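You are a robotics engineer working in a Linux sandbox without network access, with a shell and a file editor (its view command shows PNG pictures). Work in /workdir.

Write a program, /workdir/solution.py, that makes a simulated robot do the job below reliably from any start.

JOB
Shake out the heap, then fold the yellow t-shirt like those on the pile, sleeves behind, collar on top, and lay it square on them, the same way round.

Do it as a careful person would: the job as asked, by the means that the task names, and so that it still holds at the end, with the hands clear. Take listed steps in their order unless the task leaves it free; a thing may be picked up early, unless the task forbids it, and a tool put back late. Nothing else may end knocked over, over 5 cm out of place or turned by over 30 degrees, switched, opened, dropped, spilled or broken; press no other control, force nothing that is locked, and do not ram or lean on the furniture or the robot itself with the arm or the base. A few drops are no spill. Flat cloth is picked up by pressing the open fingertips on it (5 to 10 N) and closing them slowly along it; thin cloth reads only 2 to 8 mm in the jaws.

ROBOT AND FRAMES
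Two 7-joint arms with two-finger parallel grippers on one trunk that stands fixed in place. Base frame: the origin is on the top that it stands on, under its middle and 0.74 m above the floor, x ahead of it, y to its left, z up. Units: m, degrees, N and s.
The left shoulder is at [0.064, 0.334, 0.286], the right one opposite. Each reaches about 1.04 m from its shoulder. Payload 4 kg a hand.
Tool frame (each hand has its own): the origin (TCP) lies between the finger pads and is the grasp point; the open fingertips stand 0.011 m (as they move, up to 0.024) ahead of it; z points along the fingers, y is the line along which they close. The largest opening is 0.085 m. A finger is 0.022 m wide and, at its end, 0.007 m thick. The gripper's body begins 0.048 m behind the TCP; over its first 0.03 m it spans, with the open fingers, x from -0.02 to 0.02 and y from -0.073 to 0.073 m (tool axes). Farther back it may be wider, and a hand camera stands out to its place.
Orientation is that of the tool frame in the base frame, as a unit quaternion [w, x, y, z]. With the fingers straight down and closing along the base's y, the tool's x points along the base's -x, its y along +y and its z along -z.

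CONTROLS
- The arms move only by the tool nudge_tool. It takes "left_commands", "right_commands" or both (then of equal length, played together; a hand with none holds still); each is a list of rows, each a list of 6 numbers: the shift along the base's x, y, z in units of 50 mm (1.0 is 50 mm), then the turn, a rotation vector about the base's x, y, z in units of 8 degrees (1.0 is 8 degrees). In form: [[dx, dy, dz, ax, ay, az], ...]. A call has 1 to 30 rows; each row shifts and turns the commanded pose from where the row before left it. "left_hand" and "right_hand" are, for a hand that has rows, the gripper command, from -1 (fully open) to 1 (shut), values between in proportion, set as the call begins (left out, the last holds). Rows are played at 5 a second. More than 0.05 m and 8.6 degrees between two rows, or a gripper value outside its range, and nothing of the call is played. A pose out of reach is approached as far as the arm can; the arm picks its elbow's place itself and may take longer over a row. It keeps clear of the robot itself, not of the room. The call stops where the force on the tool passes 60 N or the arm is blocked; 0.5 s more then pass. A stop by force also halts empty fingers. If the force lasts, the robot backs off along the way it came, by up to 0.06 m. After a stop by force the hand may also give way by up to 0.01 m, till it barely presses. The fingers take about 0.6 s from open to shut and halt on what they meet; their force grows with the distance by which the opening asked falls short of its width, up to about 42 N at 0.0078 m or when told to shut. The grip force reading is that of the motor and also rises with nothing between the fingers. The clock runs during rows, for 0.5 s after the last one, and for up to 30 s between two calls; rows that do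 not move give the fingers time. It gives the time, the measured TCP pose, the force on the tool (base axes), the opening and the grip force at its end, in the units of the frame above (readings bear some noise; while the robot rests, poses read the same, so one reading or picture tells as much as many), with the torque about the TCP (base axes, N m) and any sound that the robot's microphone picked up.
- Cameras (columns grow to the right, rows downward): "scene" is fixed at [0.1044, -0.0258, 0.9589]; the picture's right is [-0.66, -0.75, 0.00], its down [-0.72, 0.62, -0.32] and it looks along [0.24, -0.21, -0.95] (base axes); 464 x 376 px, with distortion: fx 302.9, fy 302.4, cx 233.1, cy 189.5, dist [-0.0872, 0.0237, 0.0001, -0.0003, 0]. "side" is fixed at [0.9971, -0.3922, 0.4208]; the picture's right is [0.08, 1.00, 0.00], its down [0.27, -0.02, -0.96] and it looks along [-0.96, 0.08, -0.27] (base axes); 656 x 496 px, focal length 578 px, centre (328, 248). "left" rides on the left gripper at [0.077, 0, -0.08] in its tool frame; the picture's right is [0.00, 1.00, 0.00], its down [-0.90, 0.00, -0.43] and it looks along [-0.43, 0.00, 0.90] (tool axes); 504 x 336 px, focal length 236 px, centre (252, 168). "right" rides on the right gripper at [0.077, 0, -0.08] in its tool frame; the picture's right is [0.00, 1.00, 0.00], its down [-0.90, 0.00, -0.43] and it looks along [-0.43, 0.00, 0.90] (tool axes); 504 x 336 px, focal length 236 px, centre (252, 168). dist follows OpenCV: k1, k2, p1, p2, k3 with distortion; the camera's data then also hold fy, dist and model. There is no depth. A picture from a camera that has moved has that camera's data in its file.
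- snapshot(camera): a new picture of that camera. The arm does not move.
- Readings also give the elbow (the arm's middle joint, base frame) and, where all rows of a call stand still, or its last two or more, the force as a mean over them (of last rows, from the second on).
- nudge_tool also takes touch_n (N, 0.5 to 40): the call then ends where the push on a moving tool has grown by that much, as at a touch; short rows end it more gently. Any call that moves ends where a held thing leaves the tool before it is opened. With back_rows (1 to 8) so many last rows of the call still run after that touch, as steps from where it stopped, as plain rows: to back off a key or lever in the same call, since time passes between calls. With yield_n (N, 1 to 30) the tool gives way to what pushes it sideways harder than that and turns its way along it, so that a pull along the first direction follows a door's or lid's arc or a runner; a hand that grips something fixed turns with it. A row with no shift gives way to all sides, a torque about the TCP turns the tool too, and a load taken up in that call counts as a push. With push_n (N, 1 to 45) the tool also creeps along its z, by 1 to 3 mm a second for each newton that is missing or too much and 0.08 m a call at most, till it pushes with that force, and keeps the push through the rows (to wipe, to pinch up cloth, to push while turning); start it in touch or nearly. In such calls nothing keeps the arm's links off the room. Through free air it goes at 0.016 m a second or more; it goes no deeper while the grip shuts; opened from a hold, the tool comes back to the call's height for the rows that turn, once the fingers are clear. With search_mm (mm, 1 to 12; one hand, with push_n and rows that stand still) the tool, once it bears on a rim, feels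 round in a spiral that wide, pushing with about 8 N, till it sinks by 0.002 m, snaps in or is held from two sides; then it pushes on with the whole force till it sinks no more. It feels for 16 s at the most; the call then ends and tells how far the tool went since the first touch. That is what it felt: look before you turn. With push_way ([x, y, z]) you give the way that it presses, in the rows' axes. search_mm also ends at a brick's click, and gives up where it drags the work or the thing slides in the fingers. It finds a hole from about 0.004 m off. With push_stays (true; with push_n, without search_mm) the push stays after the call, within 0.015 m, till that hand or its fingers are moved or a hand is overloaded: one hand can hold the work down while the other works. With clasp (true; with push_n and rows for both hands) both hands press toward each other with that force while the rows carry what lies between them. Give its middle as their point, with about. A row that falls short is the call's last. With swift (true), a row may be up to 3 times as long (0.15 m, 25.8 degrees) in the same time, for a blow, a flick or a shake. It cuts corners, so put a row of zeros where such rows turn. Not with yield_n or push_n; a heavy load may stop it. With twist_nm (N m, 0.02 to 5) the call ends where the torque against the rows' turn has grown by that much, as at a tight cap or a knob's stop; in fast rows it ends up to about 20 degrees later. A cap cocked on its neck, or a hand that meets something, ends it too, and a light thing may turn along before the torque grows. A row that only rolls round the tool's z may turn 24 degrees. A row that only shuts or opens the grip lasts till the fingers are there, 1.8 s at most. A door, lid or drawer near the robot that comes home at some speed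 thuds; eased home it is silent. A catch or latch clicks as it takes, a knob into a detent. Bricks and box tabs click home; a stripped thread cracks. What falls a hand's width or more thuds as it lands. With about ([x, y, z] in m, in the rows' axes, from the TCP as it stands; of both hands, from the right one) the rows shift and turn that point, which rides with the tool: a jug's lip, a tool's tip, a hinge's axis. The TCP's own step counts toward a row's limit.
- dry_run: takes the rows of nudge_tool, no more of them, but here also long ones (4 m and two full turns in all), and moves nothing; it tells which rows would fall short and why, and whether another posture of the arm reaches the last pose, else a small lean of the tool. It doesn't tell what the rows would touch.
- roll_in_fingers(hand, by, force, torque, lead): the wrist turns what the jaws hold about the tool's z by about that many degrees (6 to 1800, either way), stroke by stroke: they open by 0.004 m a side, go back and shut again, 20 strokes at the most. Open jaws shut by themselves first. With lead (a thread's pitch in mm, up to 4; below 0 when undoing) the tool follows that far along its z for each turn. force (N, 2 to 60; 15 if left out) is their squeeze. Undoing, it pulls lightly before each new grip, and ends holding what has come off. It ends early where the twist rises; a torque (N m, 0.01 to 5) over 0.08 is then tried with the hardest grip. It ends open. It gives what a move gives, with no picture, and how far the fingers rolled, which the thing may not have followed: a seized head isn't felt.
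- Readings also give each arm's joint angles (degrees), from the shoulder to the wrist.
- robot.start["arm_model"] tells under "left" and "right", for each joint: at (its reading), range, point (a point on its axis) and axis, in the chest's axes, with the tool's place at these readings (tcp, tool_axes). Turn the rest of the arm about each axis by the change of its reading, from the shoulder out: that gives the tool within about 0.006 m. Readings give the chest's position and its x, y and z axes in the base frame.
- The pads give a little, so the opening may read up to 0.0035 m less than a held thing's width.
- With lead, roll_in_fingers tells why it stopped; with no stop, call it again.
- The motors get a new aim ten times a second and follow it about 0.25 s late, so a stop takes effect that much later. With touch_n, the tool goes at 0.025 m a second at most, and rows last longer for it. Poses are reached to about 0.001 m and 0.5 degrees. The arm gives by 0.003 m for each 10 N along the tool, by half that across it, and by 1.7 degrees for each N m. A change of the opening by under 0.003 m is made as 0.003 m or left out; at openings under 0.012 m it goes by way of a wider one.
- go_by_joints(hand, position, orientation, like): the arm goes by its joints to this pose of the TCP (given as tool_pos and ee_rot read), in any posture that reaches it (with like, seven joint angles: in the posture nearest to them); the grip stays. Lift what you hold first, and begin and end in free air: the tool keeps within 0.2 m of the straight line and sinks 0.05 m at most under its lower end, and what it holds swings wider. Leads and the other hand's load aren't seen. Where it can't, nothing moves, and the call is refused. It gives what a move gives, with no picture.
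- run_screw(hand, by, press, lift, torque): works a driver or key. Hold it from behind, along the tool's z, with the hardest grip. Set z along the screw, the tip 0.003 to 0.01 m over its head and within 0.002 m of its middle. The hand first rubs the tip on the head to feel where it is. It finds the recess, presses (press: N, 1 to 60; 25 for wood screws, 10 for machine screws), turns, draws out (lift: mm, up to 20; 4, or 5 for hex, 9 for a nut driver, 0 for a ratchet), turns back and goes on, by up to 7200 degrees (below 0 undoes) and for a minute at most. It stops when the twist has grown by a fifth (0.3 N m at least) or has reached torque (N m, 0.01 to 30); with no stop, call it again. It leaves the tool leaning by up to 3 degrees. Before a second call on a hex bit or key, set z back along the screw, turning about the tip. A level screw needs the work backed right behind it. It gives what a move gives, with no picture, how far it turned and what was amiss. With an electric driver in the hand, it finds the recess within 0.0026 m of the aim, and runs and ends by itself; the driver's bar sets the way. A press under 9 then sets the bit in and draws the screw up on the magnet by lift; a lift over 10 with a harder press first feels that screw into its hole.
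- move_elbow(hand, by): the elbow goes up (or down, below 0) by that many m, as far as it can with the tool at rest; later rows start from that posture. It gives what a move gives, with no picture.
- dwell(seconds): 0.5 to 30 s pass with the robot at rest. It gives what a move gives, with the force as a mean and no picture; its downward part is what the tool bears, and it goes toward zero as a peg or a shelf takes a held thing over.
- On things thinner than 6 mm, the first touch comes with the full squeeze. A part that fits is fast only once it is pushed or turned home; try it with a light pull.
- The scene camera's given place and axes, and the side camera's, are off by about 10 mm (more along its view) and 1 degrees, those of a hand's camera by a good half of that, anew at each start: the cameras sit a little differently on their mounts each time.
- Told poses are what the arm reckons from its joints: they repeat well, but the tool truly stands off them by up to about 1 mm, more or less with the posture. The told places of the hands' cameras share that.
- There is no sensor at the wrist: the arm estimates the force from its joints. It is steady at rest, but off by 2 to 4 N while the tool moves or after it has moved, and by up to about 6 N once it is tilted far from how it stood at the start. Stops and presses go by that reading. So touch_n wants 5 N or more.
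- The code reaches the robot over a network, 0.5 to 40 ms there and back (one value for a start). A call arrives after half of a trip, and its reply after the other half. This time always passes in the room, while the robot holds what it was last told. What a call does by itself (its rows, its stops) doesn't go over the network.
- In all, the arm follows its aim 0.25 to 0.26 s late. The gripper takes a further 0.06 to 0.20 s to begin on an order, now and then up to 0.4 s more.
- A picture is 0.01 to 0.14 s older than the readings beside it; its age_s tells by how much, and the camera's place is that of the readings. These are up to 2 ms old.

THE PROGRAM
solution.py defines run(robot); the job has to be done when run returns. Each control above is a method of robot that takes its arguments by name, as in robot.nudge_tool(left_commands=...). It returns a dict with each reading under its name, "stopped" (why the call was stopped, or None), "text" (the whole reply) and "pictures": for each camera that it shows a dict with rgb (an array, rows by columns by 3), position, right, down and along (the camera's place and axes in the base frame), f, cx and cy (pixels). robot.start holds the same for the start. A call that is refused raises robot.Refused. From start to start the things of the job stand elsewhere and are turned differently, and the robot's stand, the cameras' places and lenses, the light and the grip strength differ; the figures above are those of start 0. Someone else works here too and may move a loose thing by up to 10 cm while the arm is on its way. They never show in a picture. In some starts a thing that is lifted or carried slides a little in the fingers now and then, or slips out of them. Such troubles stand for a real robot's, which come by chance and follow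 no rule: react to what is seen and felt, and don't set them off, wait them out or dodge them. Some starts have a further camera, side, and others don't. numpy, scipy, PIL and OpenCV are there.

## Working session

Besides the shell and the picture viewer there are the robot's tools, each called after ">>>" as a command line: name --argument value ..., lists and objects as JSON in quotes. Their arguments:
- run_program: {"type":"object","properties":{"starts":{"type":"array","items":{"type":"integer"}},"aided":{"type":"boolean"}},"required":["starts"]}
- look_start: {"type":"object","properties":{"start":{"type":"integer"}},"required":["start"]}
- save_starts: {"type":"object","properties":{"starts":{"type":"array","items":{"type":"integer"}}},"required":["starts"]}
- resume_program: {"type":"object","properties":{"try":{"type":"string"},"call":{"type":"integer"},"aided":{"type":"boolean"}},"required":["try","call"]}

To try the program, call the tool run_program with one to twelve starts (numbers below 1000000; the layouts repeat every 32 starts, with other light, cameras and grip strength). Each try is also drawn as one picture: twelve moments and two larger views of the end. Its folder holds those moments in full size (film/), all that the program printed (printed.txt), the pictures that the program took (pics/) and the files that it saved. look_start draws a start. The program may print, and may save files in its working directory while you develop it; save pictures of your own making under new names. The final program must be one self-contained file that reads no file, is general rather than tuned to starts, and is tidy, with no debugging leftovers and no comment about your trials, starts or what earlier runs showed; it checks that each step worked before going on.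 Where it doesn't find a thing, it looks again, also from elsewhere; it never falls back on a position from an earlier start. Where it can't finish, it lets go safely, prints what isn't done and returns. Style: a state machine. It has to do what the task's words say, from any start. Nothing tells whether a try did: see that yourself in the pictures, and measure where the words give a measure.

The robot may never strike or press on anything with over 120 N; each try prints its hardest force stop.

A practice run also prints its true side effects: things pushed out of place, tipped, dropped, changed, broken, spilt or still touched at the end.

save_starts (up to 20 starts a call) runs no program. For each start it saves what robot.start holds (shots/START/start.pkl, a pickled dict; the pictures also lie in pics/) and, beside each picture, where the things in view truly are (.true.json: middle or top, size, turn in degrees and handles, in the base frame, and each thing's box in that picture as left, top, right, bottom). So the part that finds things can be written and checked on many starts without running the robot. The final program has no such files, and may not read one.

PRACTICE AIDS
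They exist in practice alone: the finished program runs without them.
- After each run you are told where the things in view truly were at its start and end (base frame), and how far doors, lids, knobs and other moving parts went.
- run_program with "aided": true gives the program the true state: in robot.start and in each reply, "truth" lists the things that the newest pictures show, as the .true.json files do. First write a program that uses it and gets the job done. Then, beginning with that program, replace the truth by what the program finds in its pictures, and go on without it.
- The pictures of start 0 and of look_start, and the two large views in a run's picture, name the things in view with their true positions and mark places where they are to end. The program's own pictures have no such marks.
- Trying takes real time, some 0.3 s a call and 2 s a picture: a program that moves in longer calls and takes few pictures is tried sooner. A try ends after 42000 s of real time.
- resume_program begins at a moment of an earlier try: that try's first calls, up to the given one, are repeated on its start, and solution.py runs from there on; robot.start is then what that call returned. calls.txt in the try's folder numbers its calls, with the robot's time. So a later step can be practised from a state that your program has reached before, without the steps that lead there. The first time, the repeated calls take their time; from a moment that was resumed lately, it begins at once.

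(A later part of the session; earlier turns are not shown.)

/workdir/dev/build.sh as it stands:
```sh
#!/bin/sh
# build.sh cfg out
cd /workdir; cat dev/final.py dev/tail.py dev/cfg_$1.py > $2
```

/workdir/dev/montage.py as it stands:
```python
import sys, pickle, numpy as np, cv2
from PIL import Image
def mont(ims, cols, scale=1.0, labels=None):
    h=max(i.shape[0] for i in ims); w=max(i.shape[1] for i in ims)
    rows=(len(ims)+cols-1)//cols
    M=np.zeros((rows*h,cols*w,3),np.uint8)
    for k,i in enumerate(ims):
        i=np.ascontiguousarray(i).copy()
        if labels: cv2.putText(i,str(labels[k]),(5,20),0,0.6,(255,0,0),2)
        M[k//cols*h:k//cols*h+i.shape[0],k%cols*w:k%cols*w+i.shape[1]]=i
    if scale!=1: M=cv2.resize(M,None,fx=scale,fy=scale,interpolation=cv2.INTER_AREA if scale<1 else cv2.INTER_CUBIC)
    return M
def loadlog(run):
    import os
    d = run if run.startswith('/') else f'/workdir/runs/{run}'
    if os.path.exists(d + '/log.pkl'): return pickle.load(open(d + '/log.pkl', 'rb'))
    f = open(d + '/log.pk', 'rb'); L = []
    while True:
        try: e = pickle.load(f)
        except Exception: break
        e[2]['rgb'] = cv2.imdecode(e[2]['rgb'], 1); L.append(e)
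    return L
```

View /workdir/view/a.png

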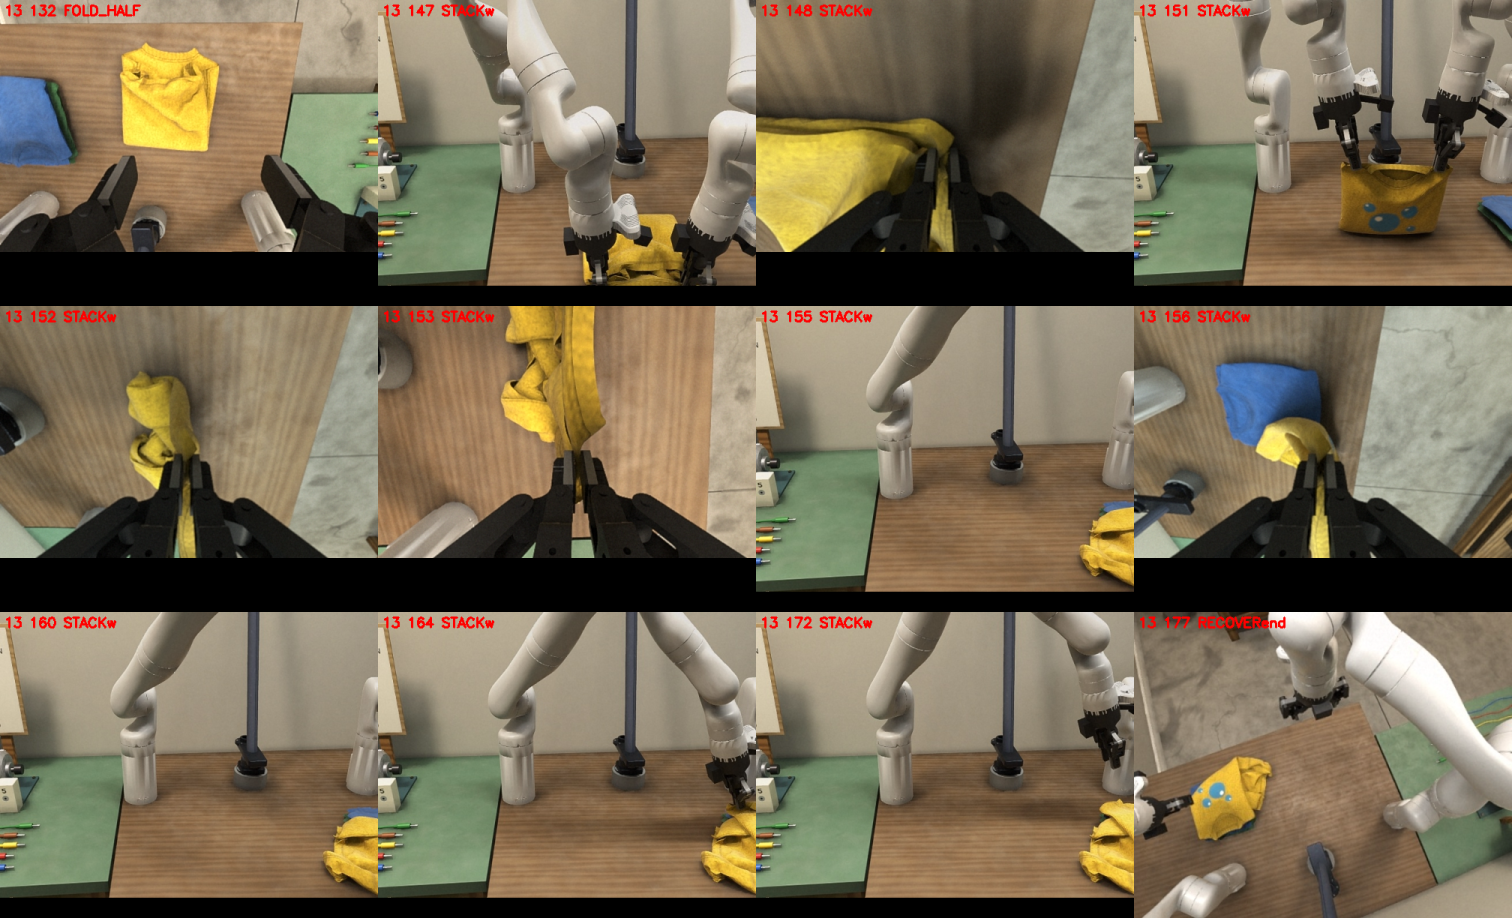

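```bash
cd /workdir; grep -n "^def \|^    #\|^#\|\"\"\"" dev/exp[3-7].py | cut -c1-150 | head -70; ls runs | tr '\n' ' '; sed -n 1,200p dev/cloth.py | head -120
```

```text
dev/exp3.py:2:def tail(b,u):
dev/exp3.py:10:def pinch(b,h,xy,yaw,pre=[]):
dev/exp3.py:15:def run(robot):
dev/exp4.py:1:def unit(deg): return np.array([np.cos(np.radians(deg)),np.sin(np.radians(deg))])
dev/exp4.py:2:def head(v): return np.degrees(np.arctan2(v[1],v[0]))
dev/exp4.py:9:def pinch(b,poses,w=0.04,via={},lift=0.06):
dev/exp4.py:15:def corners(b,tag):
dev/exp4.py:17:def store(b,n):
dev/exp4.py:19:def s_side(b):
dev/exp4.py:26:def s_drape(b):
dev/exp4.py:38:def release(b,d,w=0.03,up=0.1):
dev/exp4.py:41:def look(b,tag):
dev/exp4.py:45:def s_far(b):
dev/exp4.py:58:def s_half(b):
dev/exp4.py:68:def s_carry(b):
dev/exp4.py:88:def run(robot):
dev/exp5.py:1:def unit(deg): return np.array([np.cos(np.radians(deg)),np.sin(np.radians(deg))])
dev/exp5.py:2:def head(v): return np.degrees(np.arctan2(v[1],v[0]))
dev/exp5.py:9:def pinch(b,poses,w=0.04,via={},lift=0.06):
dev/exp5.py:15:def corners(b,tag):
dev/exp5.py:17:def store(b,n):
dev/exp5.py:21:def release(b,d,w=0.03,up=0.1,hs=SIDES):
dev/exp5.py:24:def look(b,tag,eye=(0.42,-0.1,0.5),at=(0.3,-0.17,0),yaw=-85):
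dev/exp5.py:28:def s_drape(b):
dev/exp5.py:35:def s_sleeves(b):
dev/exp5.py:45:def s_hem(b):
dev/exp5.py:53:def s_half(b):
dev/exp5.py:68:def s_carry(b):
dev/exp5.py:89:def run(robot):
dev/exp6.py:2:def unit(deg): return np.array([np.cos(np.radians(deg)),np.sin(np.radians(deg))])
dev/exp6.py:3:def head(v): return np.degrees(np.arctan2(v[1],v[0]))
dev/exp6.py:11:def elbow(b,h):
dev/exp6.py:13:def tip(p): return p-P(*(0.024*orient(*p[3:]).apply([0,0,1])))
dev/exp6.py:14:def pinch(b,poses,w=0.035,via={},lift=0.05,z0=0.0):
dev/exp6.py:27:def corners(b,tag):
dev/exp6.py:29:def release(b,d=(0,0),w=0.03,up=0.1,hs=SIDES,back=0.035):
dev/exp6.py:33:def look(b,tag,eye=(0.36,-0.06,0.46),at=(0.36,-0.07,0),yaw=-90,right=P(0.4,-0.45,0.25,-45)):
dev/exp6.py:39:def s_tips(b):
dev/exp6.py:46:def s_hem(b):
dev/exp6.py:57:def frame(b,c):
dev/exp6.py:60:def side(b,F,sg,end,drag):
dev/exp6.py:74:def s_left(b):
dev/exp6.py:78:def s_right(b):
dev/exp6.py:82:def strip(b,pic,z=0.008):
dev/exp6.py:86:def s_half(b):
dev/exp6.py:98:def s_carry(b):
dev/exp6.py:116:def run(robot):
dev/exp7.py:2:def unit(deg): return np.array([np.cos(np.radians(deg)),np.sin(np.radians(deg))])
dev/exp7.py:3:def head(v): return np.degrees(np.arctan2(v[1],v[0]))
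dev/exp7.py:12:def elbow(b,h):
dev/exp7.py:14:def tip(p): return p-P(*(0.024*orient(*p[3:]).apply([0,0,1])))
dev/exp7.py:15:def pinch(b,poses,w=0.036,via={},lift=0.06,z0=0.0,slack={}):
dev/exp7.py:26:def corners(b,tag):
dev/exp7.py:28:def let_go(b,paths,w=0.024):
dev/exp7.py:31:def look(b,tag,x=0.30,y=-0.12,z=0.5):
dev/exp7.py:36:def edges(p,phi=-5,lo=0.04,hi=0.22):
dev/exp7.py:46:def s_tips(b):
dev/exp7.py:53:def s_hem(b):
dev/exp7.py:63:def side_way(F,sg,m,v,yaw,tv,lean0=0,lean=35,uf=0.109,z1=0.016,shift=0.018):
dev/exp7.py:64:    """m: material point at the inner finger; F: frame before the pinch"""
dev/exp7.py:69:def cuff(q,sg):
dev/exp7.py:72:def hem_edge(q,sg): return (q[np.abs(q[:,1]-0.035)<0.005,0]*sg).max()
dev/exp7.py:73:def s_left(b):
dev/exp7.py:82:def half_frame(p):
dev/exp7.py:85:def s_right(b):
dev/exp7.py:101:def s_half(b):
dev/exp7.py:113:def rect(p):
dev/exp7.py:117:def s_carry(b):
dev/exp7.py:133:def run(robot):
004_start0 005_start0 005_start1 005_start10 005_start12 005_start18 005_start2 005_start20 005_start22 005_start3 005_start4 005_start5 005_start9 006_start0 006_start2 006_start3 006_start9 007_start2 008_start2 009_start2 010_start0 010_start2 010_start3 010_start9 011_start9 012_start9 013_start9 014_start0 014_start1 014_start10 014_start19 014_start2 014_start3 015_start0 015_start1 015_start10 015_start12 015_start19 015_start2 015_start3 015_start9 016_start0 016_start1 016_start11 016_start19 016_start20 016_start4 017_start12 017_start13 017_start15 017_start18 017_start23 017_start5 017_start6 m m1 m17a m17b m2 m3 m4 m5 t1 import numpy as np, cv2
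from scipy.spatial import Delaunay, cKDTree
from jit import jit
import os
ONE=os.environ.get('TWO')!='1'
DT=0.0005; TH=0.0036 if ONE else 0.0024; MAXC=60000; MAXP=400000; CELL=0.027
@jit
def broad(x:'v',T:'i',E:'i',n:'i',mid:'v',key:'i',start:'i',order:'i',srt:'v',VT:'i',EE:'i',uv:'v'):
    for mode in range(2):
        m=n[0]
        if mode==1: m=n[2]
        for i in range(8193): start[i]=0
        for i in range(m):
            p=x[i]
            if mode==1: p=(x[E[2*i]]+x[E[2*i+1]])*0.5
            mid[i]=p
            c=p/CELL
            k=(floor(X(c))&31)*256+(floor(Y(c))&31)*8+(floor(Z(c))&7)
            key[i]=k
            start[k]+=1
        for i in range(1,8193): start[i]+=start[i-1]
        for i in range(m):
            k=key[i]
            start[k]-=1
            order[start[k]]=i
            srt[start[k]]=mid[i]
        cnt=0
        if mode==0: m=n[1]
        for t in range(m):
            if mode==0:
                a=T[3*t]; b=T[3*t+1]; e=T[3*t+2]
                p=(x[a]+x[b]+x[e])*0.33333
                nn=cross(x[b]-x[a],x[e]-x[a]); nn=nn/sqrt(dot(nn,nn)+1e-20)
                r=0.0155
            else:
                a=E[2*t]; b=E[2*t+1]
                p=mid[t]; r=0.0165
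            lo=(p-r)/CELL; hi=(p+r)/CELL
            for ix in range(floor(X(lo)),floor(X(hi))+1):
                for iy in range(floor(Y(lo)),floor(Y(hi))+1):
                    for iz in range(floor(Z(lo)),floor(Z(hi))+1):
                        k=(ix&31)*256+(iy&31)*8+(iz&7)
                        for q in range(start[k],start[k+1]):
                            d=srt[q]-p
                            if dot(d,d)>r*r: continue
                            j=order[q]
                            if cnt>=MAXP: continue
                            if mode==0:
                                if j==a or j==b or j==e or abs(dot(d,nn))>0.009: continue
                                d=uv[j]-(uv[a]+uv[b]+uv[e])*0.33333
                                if dot(d,d)<0.0005: continue
                                VT[2*cnt]=j; VT[2*cnt+1]=t; cnt+=1
                            elif j>t:
                                e=E[2*j]; f=E[2*j+1]
                                if e==a or e==b or f==a or f==b: continue
                                u=uv[a]+uv[b]-uv[e]-uv[f]
                                if dot(u,u)<0.002: continue
                                u=x[b]-x[a]; w=x[f]-x[e]
                                uu=dot(u,u); ww=dot(w,w); uw=dot(u,w); du=dot(d,u); dw=dot(d,w)
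                                den=uu*ww-uw*uw
                                if den<0.08*uu*ww: continue
                                if abs(du*ww-dw*uw)>0.62*den or abs(du*uw-dw*uu)>0.62*den: continue
                                nn=cross(u,w); dn=dot(d,nn)
                                if dn*dn>0.00006*den: continue
                                EE[2*cnt]=t; EE[2*cnt+1]=j; cnt+=1
        n[4+mode]=cnt
@jit
def crossing(x:'v',T:'i',E:'i',n:'i',start:'i',order:'i',srt:'v',bad:'i'):
    for t in range(n[1]):
        a=T[3*t]; b=T[3*t+1]; c=T[3*t+2]
        p=(x[a]+x[b]+x[c])*0.33333; u=x[b]-x[a]; w=x[c]-x[a]; nn=cross(u,w); r=0.016
        lo=(p-r)/CELL; hi=(p+r)/CELL
        for ix in range(floor(X(lo)),floor(X(hi))+1):
            for iy in range(floor(Y(lo)),floor(Y(hi))+1):
                for iz in range(floor(Z(lo)),floor(Z(hi))+1):
                    k=(ix&31)*256+(iy&31)*8+(iz&7)
                    for q in range(start[k],start[k+1]):
                        d=srt[q]-p
                        if dot(d,d)>r*r: continue
                        j=order[q]; e=E[2*j]; f=E[2*j+1]
                        h1=dot(x[e]-p,nn); h2=dot(x[f]-p,nn)
                        if h1*h2>=0.0: continue
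                        if e==a or e==b or e==c or f==a or f==b or f==c: continue
                        d=x[e]+(x[f]-x[e])*(h1/(h1-h2))-x[a]
                        s1=dot(cross(d,w),nn); s2=dot(cross(u,d),nn)
                        if s1<0.0 or s2<0.0 or s1+s2>dot(nn,nn): continue
                        bad[a]=6; bad[b]=6; bad[c]=6; bad[e]=6; bad[f]=6
@jit
def narrow(x:'v',T:'i',E:'i',n:'i',VT:'i',EE:'i',ci:'i',cw:'f',cn:'v',th:'f',bad:'i'):
    m=0
    for k in range(n[4]):
        j=VT[2*k]; t=3*VT[2*k+1]; a=T[t]; b=T[t+1]; c=T[t+2]
        if bad[j]>0 and bad[a]+bad[b]+bad[c]>0: continue
        u=x[b]-x[a]; w=x[c]-x[a]; d=x[j]-x[a]
        nn=cross(u,w); q=1.0/(dot(nn,nn)+1e-20)
        s1=dot(cross(d,w),nn)*q; s2=dot(cross(u,d),nn)*q
        if s1<-0.05 or s2<-0.05 or s1+s2>1.05: continue
        nn=nn*sqrt(q); h=dot(d,nn)
        if abs(h)>0.005 or m>=MAXC: continue
        if h<0.0: nn=-nn
        o=4*m; ci[o]=j; ci[o+1]=a; ci[o+2]=b; ci[o+3]=c
        o=6*m; cw[o]=1.0; cw[o+1]=s1+s2-1.0; cw[o+2]=-s1; cw[o+3]=-s2; cw[o+4]=1.0/(1.0+s1*s1+s2*s2+(1.0-s1-s2)*(1.0-s1-s2)); cw[o+5]=min(th[j],th[a]); cn[m]=nn; m+=1
    for k in range(n[5]):
        t=2*EE[2*k]; a=E[t]; b=E[t+1]; t=2*EE[2*k+1]; c=E[t]; j=E[t+1]
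        if bad[a]+bad[b]>0 and bad[c]+bad[j]>0: continue
        u=x[b]-x[a]; w=x[j]-x[c]; d=x[a]-x[c]
        nn=cross(u,w); q=1.0/(dot(nn,nn)+1e-20)
        s1=dot(cross(w,d),nn)*q; s2=dot(cross(u,d),nn)*q
        if s1<0.0 or s2<0.0 or s1>1.0 or s2>1.0: continue
        nn=nn*sqrt(q); h=dot(d,nn)
        if abs(h)>0.0035 or m>=MAXC: continue
        if h<0.0: nn=-nn
        o=4*m; ci[o]=a; ci[o+1]=b; ci[o+2]=c; ci[o+3]=j
        o=6*m; cw[o]=1.0-s1; cw[o+1]=s1; cw[o+2]=s2-1.0; cw[o+3]=-s2; cw[o+4]=1.0/((1.0-s1)*(1.0-s1)+s1*s1+s2*s2+(1.0-s2)*(1.0-s2)); cw[o+5]=0.75*min(th[a],th[c]); cn[m]=nn; m+=1
    n[6]=m
@jit
def step(x:'v',xp:'v',v:'v',nrm:'v',n:'i',E:'i',rest:'f',B:'i',bw:'f',ci:'i',cw:'f',cn:'v',att:'i',ap:'v',av:'v',frc:'v',box:'v',par:'f',T:'i',pl:'f'):
    N=n[0]
    for i in range(N): nrm[i]=vec(0.0,0.0,1e-9)
    for t in range(n[1]):
```

```bash
cd /workdir; for s in 12 13 15 23; do echo == $s; grep "mounting_error" runs/017_start$s/log.txt; grep -B12 "STATE FOLD_HALF" runs/017_start$s/log.txt | grep "^[0-9]" | tail -n 4; done; sed -n '186,194p' runs/017_start12/calls.txt; python3 dev/ort.py 4 900 0.05 0.62 -0.3 0.11 017_start12:109 017_start13:FOLD_RIGHT 017_start15:FOLD_RIGHT 017_start23:FOLD_RIGHT; sed -n 1,140p dev/mock.py | cut -c1-220
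```

```text
== 12
   > mounting_error (array([3.7, 4.8, 1.7]), array([ 0.23,  0.21, -0.13]))
   > mounting_error (array([ -2.8,  -0.9, -12.6]), array([ 0.61, -0.02,  0.4 ]))
189 snap side w idx 107
190 FOLD_RIGHT nudge 6 left_hand=-1 right_hand=-1 t 170.5 real 8343 stop None
191 snap side w idx 108
192 snap right  idx 109
== 13
   > mounting_error (array([ 1.8,  0.9, -4.7]), array([-0.2 ,  0.05, -0.72]))
   > mounting_error (array([-6.2,  3.6, -1. ]), array([-0.1 ,  0.17,  0.06]))
210 snap side w idx 118
211 FOLD_RIGHT nudge 7 left_hand=-1 right_hand=-1 t 201.0 real 9510 stop None
212 snap side w idx 119
213 snap right  idx 120
== 15
   > mounting_error (array([-9. ,  3.4, -5.8]), array([-0.  ,  0.27, -0.48]))
   > mounting_error (array([1.8, 1. , 1. ]), array([-0.45, -0.37,  0.4 ]))
162 snap side w idx 91
163 FOLD_RIGHT nudge 6 left_hand=-1 right_hand=-1 t 162.2 real 7277 stop None
164 snap side w idx 92
165 snap right  idx 93
== 23
   > mounting_error (array([-0.1, -1. , -3.4]), array([ 0.11, -0.29,  0.57]))
   > mounting_error (array([ 3.8, -1.6, -3. ]), array([ 0.06, -0.12,  0.3 ]))
201 snap side w idx 115
202 FOLD_RIGHT nudge 7 left_hand=-1 right_hand=-1 t 185.6 real 8773 stop None
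203 snap side w idx 116
204 snap right  idx 117
186 166.0 s nudge_tool
187 166.0 s snapshot
188 167.6 s nudge_tool
189 167.7 s snapshot
190 170.5 s nudge_tool
191 170.5 s snapshot
192 170.6 s snapshot
193 174.9 s nudge_tool
194 175.0 s snapshot
"""python3 dev/mock.py PROG SEED INIT [NAME]; INIT: heap | tips | side | file.pkl"""
import sys,pickle,os,time,copy; sys.path.insert(0,'/workdir/dev')
from kin import *
from render import *
from clear import chain,clearance,samp
from montage import mont,Image
class Refused(Exception): pass
HS=('left','right')
CAMR=np.array([[0,1,0],[-0.9035,0,-0.4286],[-0.4286,0,0.9035]])
def tipz(w): return 0.024-0.013*(w/0.085)**2.4
def obox(p,R,c,h):
    V=np.array([[a,b,d] for a in(-1,1) for b in(-1,1) for d in(-1,1)])*h+c
    return V@R.T+p,np.array([[1,5,7],[1,7,3],[0,1,3],[0,3,2],[4,6,7],[4,7,5],[0,4,5],[0,5,1],[2,3,7],[2,7,6],[0,2,6],[0,6,4]])
class Mock:
    Refused=Refused
    def __init__(s,seed):
        st=pickle.load(open(f'/workdir/shots/{seed%32}/start.pkl','rb')); s.rs=rs=np.random.RandomState(seed)
        s.q={h:np.radians(st[h+'_joint angles']) for h in HS}; s.t=0; s.w={h:0.085 for h in HS}; s.wc=dict(s.w)
        s.c=Cloth((rs.uniform(0.29,0.39),rs.uniform(0.205,0.33),rs.uniform(-15,25)),lgb=float(os.environ.get('LGB',0.02)))
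        s.hold={h:None for h in HS}; s.film=[]; s.F=np.zeros((2,3)); s.warn=[]; s.am=st['arm_model']
        e=float(os.environ.get('CAMERR',1)); s.cerr={h:(rs.randn(3)*0.003*e,Rot.from_rotvec(rs.randn(3)*0.33*e,degrees=True).as_matrix()) for h in HS}
        s.view=lookat([1.05,-0.2,0.85],[0.36,-0.07,0.1],f=400); s.sleep=0
    def fk(s,h): return ARMS[h].fk(s.q[h])[:2]
    def bodies(s,skip=None):
        out=[]
        for h in HS:
            pts,p,R=chain(h,s.q[h]); w=max(s.w[h],0.003); z=tipz(w)
            for sg in(-1,1):
                out.append((obox(p,R,[0,sg*(w/2+0.0035),z-0.019],[0.011,0.0035,0.019]),(50,50,52)))
                for k in range(3): out.append((obox(p,R,[0,sg*(w/2+0.012+0.006*k),z-0.04-0.012*k],[0.014,0.007,0.007]),(40,40,42)))
            if h!=skip:
                out.append((tube(p-0.05*R[:,2],p-0.15*R[:,2],0.04),(40,40,42))); out.append((obox(p,R,[0.077,0,-0.1],[0.012,0.02,0.02]),(40,40,42)))
            for k,(a,b) in enumerate(zip(pts[:4],pts[1:5])):
                if h!=skip or k<3: out.append((tube(a,b,0.044),(215,215,215)))
        return out
    def truth(s):
        x=s.c.x[:,:3].astype(float); r=lambda u,v:x[near(u,v)].round(3).tolist(); px,py,pa=s.c.pile
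        return [dict(name='yellow t-shirt',own_corners=[r(-0.175,0),r(0.175,0),r(0.253,0.385),r(-0.253,0.385)],neck=r(0,0.46),lies_open=0,top_z=round(x[:,2].max(),3),centre=x.mean(0).tolist()),
                dict(name='folded blue t-shirt',centre=[px,py,0.031],yaw=pa+90)]
    def read(s,text='',stop=None):
        r={'time':round(s.t,1),'stopped':stop,'text':text,'pictures':{},'truth':s.truth(),'arm_model':s.am}
        for k,h in enumerate(HS):
            p,R,P,_=ARMS[h].fk(s.q[h]); x,y,z,w=Rot.from_matrix(R).as_quat(); f=s.F[k]*np.array([3,3,1])+s.rs.randn(3)*0.3
            r.update({h+'_tool_pos':list(p),h+'_ee_rot':[w,x,y,z],h+'_joint angles':list(np.degrees(s.q[h])),h+'_opening':round(s.w[h],4),h+'_ft_force':f.round(1).tolist(),h+'_elbow':list(P[3]),h+'_grip_force':0})
        return r
    def capture(s,h):
        p,R=s.fk(h); L=(s.c.x[:,:3]-p)@R; w=s.w[h]; z=tipz(w)
        low=s.c.x[:,2]<0.06; pressed=s.pressed.get(h)
        m=(np.abs(L[:,0])<0.013)&(np.abs(L[:,1])<w/2+0.005)&(L[:,2]>-0.03)&(L[:,2]<z+(0.02 if pressed else 0.002))&(s.c.att<0)
        if not m.any(): return
        L0=L[m]; L1=L0.copy(); y=L0[:,1]; mid=(y.max()+y.min())/2; half=(y.max()-y.min())/2
        L1[:,1]=np.sign(y-mid)*0.001
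        if pressed: L1[:,2]=0.022-(half-np.abs(y-mid))+np.minimum(L0[:,2]-L0[:,2].max(),0)
        s.hold[h]=[np.where(m)[0],L0,L1,w,min(0.01,0.0015+0.0003*m.sum())]; s.c.att[m]=HS.index(h); s.c.ap[m]=s.c.x[m]
    def run(s,goal,T,speed=0.14):
        n=int(round(T*100)); a={h:s.fk(h) for h in HS}
        for h,(p,R) in goal.items(): s.q[h]=ARMS[h].step(s.q[h],p,R,iters=6)
        b={h:s.fk(h) for h in HS}; rv={h:Rot.from_matrix(b[h][1]@a[h][1].T).as_rotvec() for h in HS}; F=0
        for i in range(n):
            for h in HS:
                H=s.hold[h]; lo=H[4] if H else 0; to=max(s.wc[h],lo); s.w[h]+=np.clip(to-s.w[h],-speed*0.01,0.0014)
                if H and s.wc[h]>0.012 and s.w[h]>lo+0.006: s.c.att[H[0]]=-1; s.hold[h]=H=None
                if H:
                    t=(i+1)/n; ang=np.linalg.norm(rv[h]); R=rodr(rv[h]/max(ang,1e-9),ang*t)@a[h][1]; p=a[h][0]+(b[h][0]-a[h][0])*t
                    s.sm[h]=(p,R) if h not in s.sm else (s.sm[h][0]*0.88+0.12*p,s.sm[h][1]*0.88+0.12*R); p,R=s.sm[h]
                    f=np.clip((H[3]-s.w[h])/max(H[3]-lo,1e-6),0,1) if s.wc[h]<=0.012 else 1
                    X=(H[1]+(H[2]-H[1])*f)@R.T+p; X[:,2]=np.maximum(X[:,2],0.001); s.c.av[H[0],:3]=(X-s.c.ap[H[0],:3])/20; s.sleep=0
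                else: s.sm.pop(h,None)
            if s.sleep<60: F=s.c.tick(); s.sleep=s.sleep+1 if np.abs(s.c.v).mean()<0.004 else 0; s.F=s.F*0.8+0.2*F
        s.t+=T
        d=clearance(s.q['left'],s.q['right'])
        if d[0]<0.11: s.txt.add('ARMS %.2f %s %s'%d)
        for h in HS:
            pts,p,R=chain(h,s.q[h]); S=np.r_[samp(pts[2:]),[p+R@[0.085,0,-0.09]]]
            if np.hypot(S[:,0],S[:,1]).min()<0.09: s.txt.add('POLE '+h)
            lo=S[S[:,2]<0.35]
            if len(lo) and np.linalg.norm(lo[:,:2]-pts[0][:2],axis=1).min()<0.11: s.txt.add('OWNBASE '+h)
            if p[2]+R[2,2]*tipz(s.w[h])<s.ground(p)-0.004: s.txt.add('GROUND '+h)
    sm={}
    def ground(s,p):
        px,py,pa=s.c.pile; d=Rot.from_euler('z',-pa,degrees=True).apply([p[0]-px,p[1]-py,0])
        return 0.041 if abs(d[0])<0.125 and abs(d[1])<0.11 else 0 if p[0]<0.56 else -1
    def nudge_tool(s,**k):
        s.txt=set(); s.pressed={}; s.sm=dict(s.sm); rows={h:np.array(k[h+'_commands'],float) for h in HS if k.get(h+'_commands') is not None}
        n={len(v) for v in rows.values()}; assert len(n)==1; n=n.pop(); assert 1<=n<=30
        m=3 if k.get('swift') else 1; goal={h:s.fk(h) for h in rows}; closing=False
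        assert not(k.get('swift') and 'push_n' in k)
        for h,v in rows.items():
            if np.linalg.norm(v[:,:3],axis=1).max()>m or np.linalg.norm(v[:,3:],axis=1).max()*8>8.6*m: raise Refused('row too long')
            if 'push_n' in k:
                p,R=goal[h]; d=(p[2]-max(s.ground(p),0)-0.003)/-R[2,2]-tipz(s.w[h])
                if d<0.02 and s.ground(p)>=0: goal[h]=(p+R[:,2]*d,R); s.pressed[h]=True
        if 'push_n' in k: s.run(goal,0.1)
        for h in rows:
            if k.get(h+'_hand') is not None:
                g=k[h+'_hand']; assert -1<=g<=1; s.wc[h]=0.085*(1-g)/2
                if s.wc[h]<0.01 and not s.hold[h] and s.w[h]>0.012: s.capture(h); closing=True
        worst=0
        for i in range(n):
            for h,v in rows.items(): p,R=goal[h]; goal[h]=(p+v[i,:3]*0.05,Rot.from_rotvec(v[i,3:]*8,degrees=True).as_matrix()@R)
            s.run(goal,0.2,0.06)
            for h in rows:
                x,Q=s.fk(h); e=np.linalg.norm(x-goal[h][0])+0.3*Rot.from_matrix(goal[h][1]@Q.T).magnitude()
                if e>0.004: s.txt.add('SHORT %s %.2f'%(h,e))
            if os.environ.get('FILM') and i%int(os.environ['FILM'])==1: s.frame()
        if closing: s.run({},1.2,0.06)
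        s.run({},0.5); s.frame(); w={t[:6]:t for t in sorted(s.txt,key=lambda t:(t[:4]!='ARMS')*t or str(1-float(t[5:9])))}; s.warn+=[(round(s.t,1),t) for t in w.values()]
        return s.read('\n'.join(w.values()))
    def dwell(s,seconds):
        s.txt=set(); s.run({},seconds); return s.read()
    def go_by_joints(s,hand,position,orientation,like=None):
        s.txt=set(); w,x,y,z=orientation; R=Rot.from_quat([x,y,z,w]).as_matrix()
        s.q[hand]=ARMS[hand].step(np.radians(like) if like is not None else s.q[hand],np.array(position),R,iters=40); s.run({},2.0); return s.read()
    def move_elbow(s,hand,by):
        s.txt=set(); p,R=s.fk(hand); A=ARMS[hand]; q=s.q[hand]; z0=A.fk(q)[2][3][2]
        for i in range(150):
            x,Q,P,ax=A.fk(q); n=np.linalg.svd(np.r_[np.cross(ax,x-P).T,ax.T])[2][-1]
            c=[A.step(q+0.03*g*n,p,R) for g in(-1,1)]; z=[A.fk(k)[2][3][2]*np.sign(by) for k in c]
            if max(z)<=P[3][2]*np.sign(by)+1e-5 or abs(P[3][2]-z0)>=abs(by): break
            q=c[int(np.argmax(z))]
        s.q[hand]=q; s.run({},1.0); return s.read('\n'.join(s.txt))
    def frame(s): s.film.append((s.t,cv2.imencode('.jpg',render(s.c,s.view,s.bodies()))[1]))
    def snapshot(s,camera):
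        r=s.read()
        if camera in HS:
            p,R=s.fk(camera); dp,dR=s.cerr[camera]
            mk=lambda o,Q:dict(position=p+R@o,right=R@Q[0],down=R@Q[1],along=R@Q[2],f=235.8,cx=252,cy=168)
            pic=mk(np.array([0.077,0,-0.08]),CAMR); pic['rgb']=render(s.c,mk(np.array([0.077,0,-0.08])+dp,CAMR@dR),s.bodies(camera))
        else:
            pic=lookat([0.1,-0.02,0.96],[0.33,-0.1,0],(1,0,0),300) if camera=='scene' else lookat([1,-0.39,0.42],[0,-0.31,0.14],f=440); pic['rgb']=render(s.c,pic,s.bodies())
        r['pictures']={camera:pic}; return r
    def place(s,h,pose,far=1):
        if not far: s.q[h]=ARMS[h].step(s.q[h],np.array(pose[:3]),orient(*pose[3:]).as_matrix(),iters=10); return
        p0,R0_=s.fk(h); R=orient(*pose[3:]).as_matrix(); rv=Rot.from_matrix(R@R0_.T).as_rotvec()
        d=p0[:2]-[0.06,0.33 if h=='left' else -0.33]; yaw=np.degrees(np.arctan2(d[1],d[0])+s.q[h][6]*(1 if h=='right' else -1))
        for t in np.linspace(0,1,30): s.q[h]=ARMS[h].step(s.q[h],p0+(np.array(pose[:3])-p0)*t,orient(yaw+(pose[3]-yaw)*t,pose[4]*t,pose[5]*t).as_matrix())
    def init(s,kind):
        c=s.c; s.txt=set(); s.pressed={}; rs=s.rs; s.sm={}
        if kind=='heap':
            R=Rot.random(random_state=rs); c.x[:,:3]=R.apply(np.c_[UV-[0,0.24],SIDE*TH/2])*0.9+[0.31,-0.15,0.36]
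```

View /workdir/view/a.png

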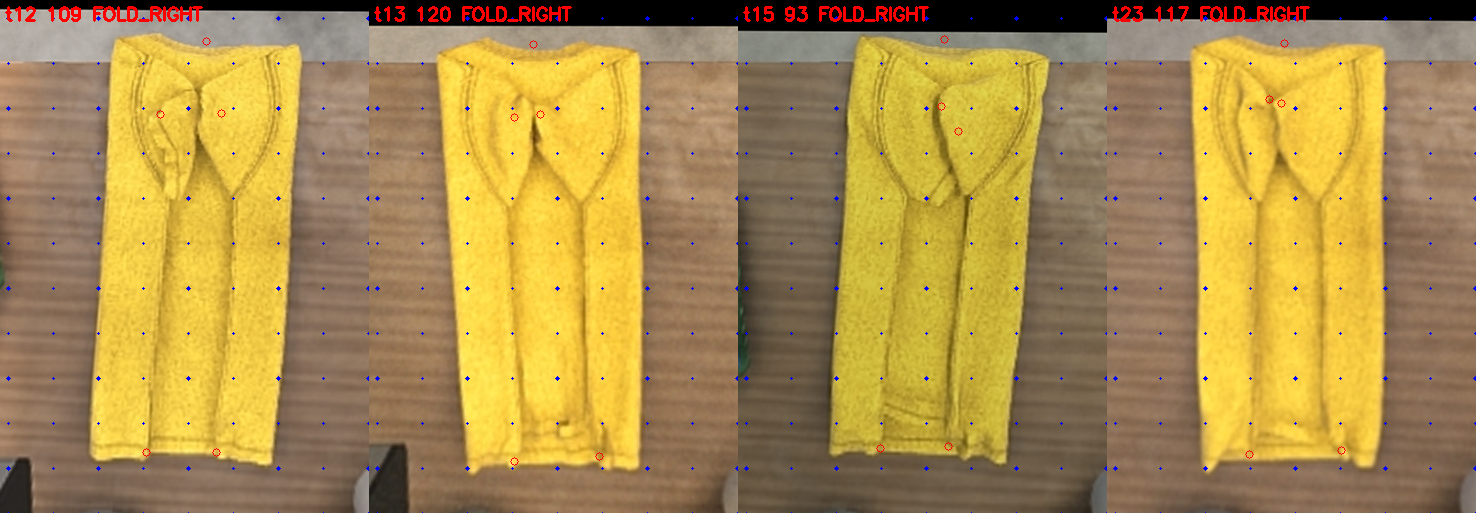

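```bash
cd /workdir; sed -n 140,200p dev/mock.py | cut -c1-260; cat dev/kin.py | cut -c1-200 | head -60; sh dev/build.sh mock mock/p0.py; cd mock; (STORE=h4 HALT=FOLD_HALF timeout 560 python3 ../dev/mock.py /workdir/mock/p0.py 3 heap m18a > m18a.out 2>&1 &); ls ~/.cache 2>/dev/null; sleep 1
```

```text
            R=Rot.random(random_state=rs); c.x[:,:3]=R.apply(np.c_[UV-[0,0.24],SIDE*TH/2])*0.9+[0.31,-0.15,0.36]
            k=rs.randint(c.N); c.att[k]=0; c.ap[k]=c.x[k]; c.av[k,:3]=([0.31,-0.15,0.62]-c.x[k,:3])/1000
            for i in range(150):
                if i==50: c.av[:]=0
                c.tick()
            c.av[k,:3]=np.array([0,0,-0.5])/3000
            for i in range(150): c.tick()
            c.att[:]=-1
            for i in range(60): c.tick()
            return
        if kind=='tips': pl,pr=[0.55,0.13,0.45,-21,30,-1],[0.55,-0.358,0.449,20,30,1]; ul,ur=np.array([0.245,0.38]),np.array([-0.245,0.38])
        sg=1
        s.place('left',pl); s.place('right',pr)
        s.q={'left':np.radians([52,9,30,79,6,65,-4]),'right':np.radians([-70,23,-91,83,32,68,1])}; s.place('left',pl,0); s.place('right',pr,0); c.set_pile((0.35,0.3,-10))
        e=(ul-ur)/np.linalg.norm(ul-ur); n=np.array([e[1],-e[0]]); n*=np.sign((np.array([0,0.24])-ul)@n)
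        a=(UV-(ul+ur)/2)@e; b=(UV-ul)@n
        c.x[:,:3]=np.c_[0.56+np.maximum(-b,0),(pl[1]+pr[1])/2+a,0.44-np.maximum(b,0)]
        for h,u in(('left',ul),('right',ur)):
            m=np.linalg.norm(UV-u,axis=1)<0.016; p,R=s.fk(h); L=(c.x[m,:3]-p)@R; L1=L-L.mean(0)+[0,0,0.015]
            s.hold[h]=[np.where(m)[0],L1,L1,0.05,0.003]; c.att[m]=HS.index(h); c.ap[m]=c.x[m]; s.w[h]=0.003; s.wc[h]=0
        s.run({},1.0); s.t=0
    def sheet(s,path,t0=0,cols=6,scale=0.62,mx=36):
        F=[f for f in s.film if f[0]>=t0]; F=[F[int(i)] for i in np.unique(np.linspace(0,len(F)-1,mx).round())]
        Image.fromarray(mont([cv2.imdecode(f[1],1) for f in F],cols,scale,['%.1f'%f[0] for f in F])).save(path)
    def store(s,name):
        f=s.film; s.film=[]; d=dict(s.__dict__); d.pop('start',None); pickle.dump(d,open(f'/workdir/mock/{name}.pkl','wb')); s.film=f
    def verdict(s):
        px,py,pa=s.c.pile; d=Rot.from_euler('z',-pa,degrees=True).apply(s.c.x[:,:3].astype(float)-[px,py,0]); lo,hi=d.min(0),d.max(0)
        return 'x %.3f %.3f (-.122 .122) y %.3f %.3f (.1075) z %.3f %.3f neck %s'%(lo[0],hi[0],lo[1],hi[1],lo[2],hi[2],d[near(0,0.46)].round(3))
if __name__=='__main__':
    prog,seed,init=sys.argv[1],int(sys.argv[2]),sys.argv[3]; name=sys.argv[4] if len(sys.argv)>4 else 'm%d'%seed
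    src=open(prog).read(); D=f'/workdir/runs/{name}'; os.makedirs(D,exist_ok=True); os.makedirs('/workdir/mock',exist_ok=True); os.chdir(D)
    m=Mock(seed)
    if init.endswith('.pkl'): m.__dict__.update(pickle.load(open('/workdir/mock/'+init,'rb'))); m.warn=[]
    else: m.init(init)
    if os.environ.get('PILE'): m.c.set_pile(eval(os.environ['PILE']))
    m.start=m.read(); g={'__name__':'solution'}; exec(compile(src,prog,'exec'),g); t=time.time()
    try: g['run'](m)
    finally:
        m.frame(); m.sheet(D+'/film.png'); pickle.dump(m.film,open('film.pkl','wb')); m.store(name)
        print(name,'sim %.0f real %.0f'%(m.t,time.time()-t),m.verdict()); print(m.warn[:14])
import pickle, numpy as np
from scipy.spatial.transform import Rotation as Rot
AM=pickle.load(open('/workdir/shots/0/start.pkl','rb'))['arm_model']
CH=np.array([0,0,0.2859])
R0 = Rot.from_quat([1, 0, 0, 0])
def orient(yaw, tx, ty):
    return Rot.from_rotvec([ty, -tx, 0], degrees=True) * Rot.from_euler("z", yaw, degrees=True) * R0
def rodr(a,t):
    K=np.array([[0,-a[2],a[1]],[a[2],0,-a[0]],[-a[1],a[0],0]])
    return np.eye(3)+np.sin(t)*K+(1-np.cos(t))*K@K
class Arm:
    def __init__(s,h):
        m=AM[h]; s.q0=np.radians(m['at']); s.lim=np.radians(m['range']); s.pt=np.array(m['point'])+CH
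        s.ax=np.array(m['axis']); s.ax/=np.linalg.norm(s.ax,axis=1)[:,None]
        s.tcp=np.array(m['tcp'])+CH; s.R=Rot.from_matrix(np.array(m['tool_axes']).T).as_matrix()
    def fk(s,q):
        R=np.eye(3); t=np.zeros(3); P=[];A=[]
        for i in range(7):
            P.append(R@s.pt[i]+t); A.append(R@s.ax[i])
            r=rodr(s.ax[i],q[i]-s.q0[i]); t=t+R@(s.pt[i]-r@s.pt[i]); R=R@r
        return R@s.tcp+t,R@s.R,np.array(P),np.array(A)
    def step(s,q,p,R,ref=None,k=0.0,w=None,iters=4,damp=1e-4):
        for _ in range(iters):
            x,Q,P,A=s.fk(q)
            e=np.r_[p-x,0.3*Rot.from_matrix(R@Q.T).as_rotvec()]
            J=np.r_[np.cross(A,x-P).T,0.3*A.T]
            W=np.ones(7) if w is None else np.array(w,float)
            for _ in range(3):
                Jp=(W[:,None]*J.T)@np.linalg.inv((J*W)@J.T+damp*np.eye(6))
                dq=Jp@e
                if ref is not None: dq+=(np.eye(7)-Jp@J)@(k*(ref-q)*(W>0))
                bad=((q+dq<s.lim[:,0])|(q+dq>s.lim[:,1]))&(W>0)&((q<=s.lim[:,0]+1e-6)|(q>=s.lim[:,1]-1e-6))
                if not bad.any(): break
                W=W*~bad
            dq*=min(1,0.3/max(1e-9,np.abs(dq).max()))
            q=np.clip(q+dq,s.lim[:,0],s.lim[:,1])
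        return q
ARMS={h:Arm(h) for h in('left','right')}
```

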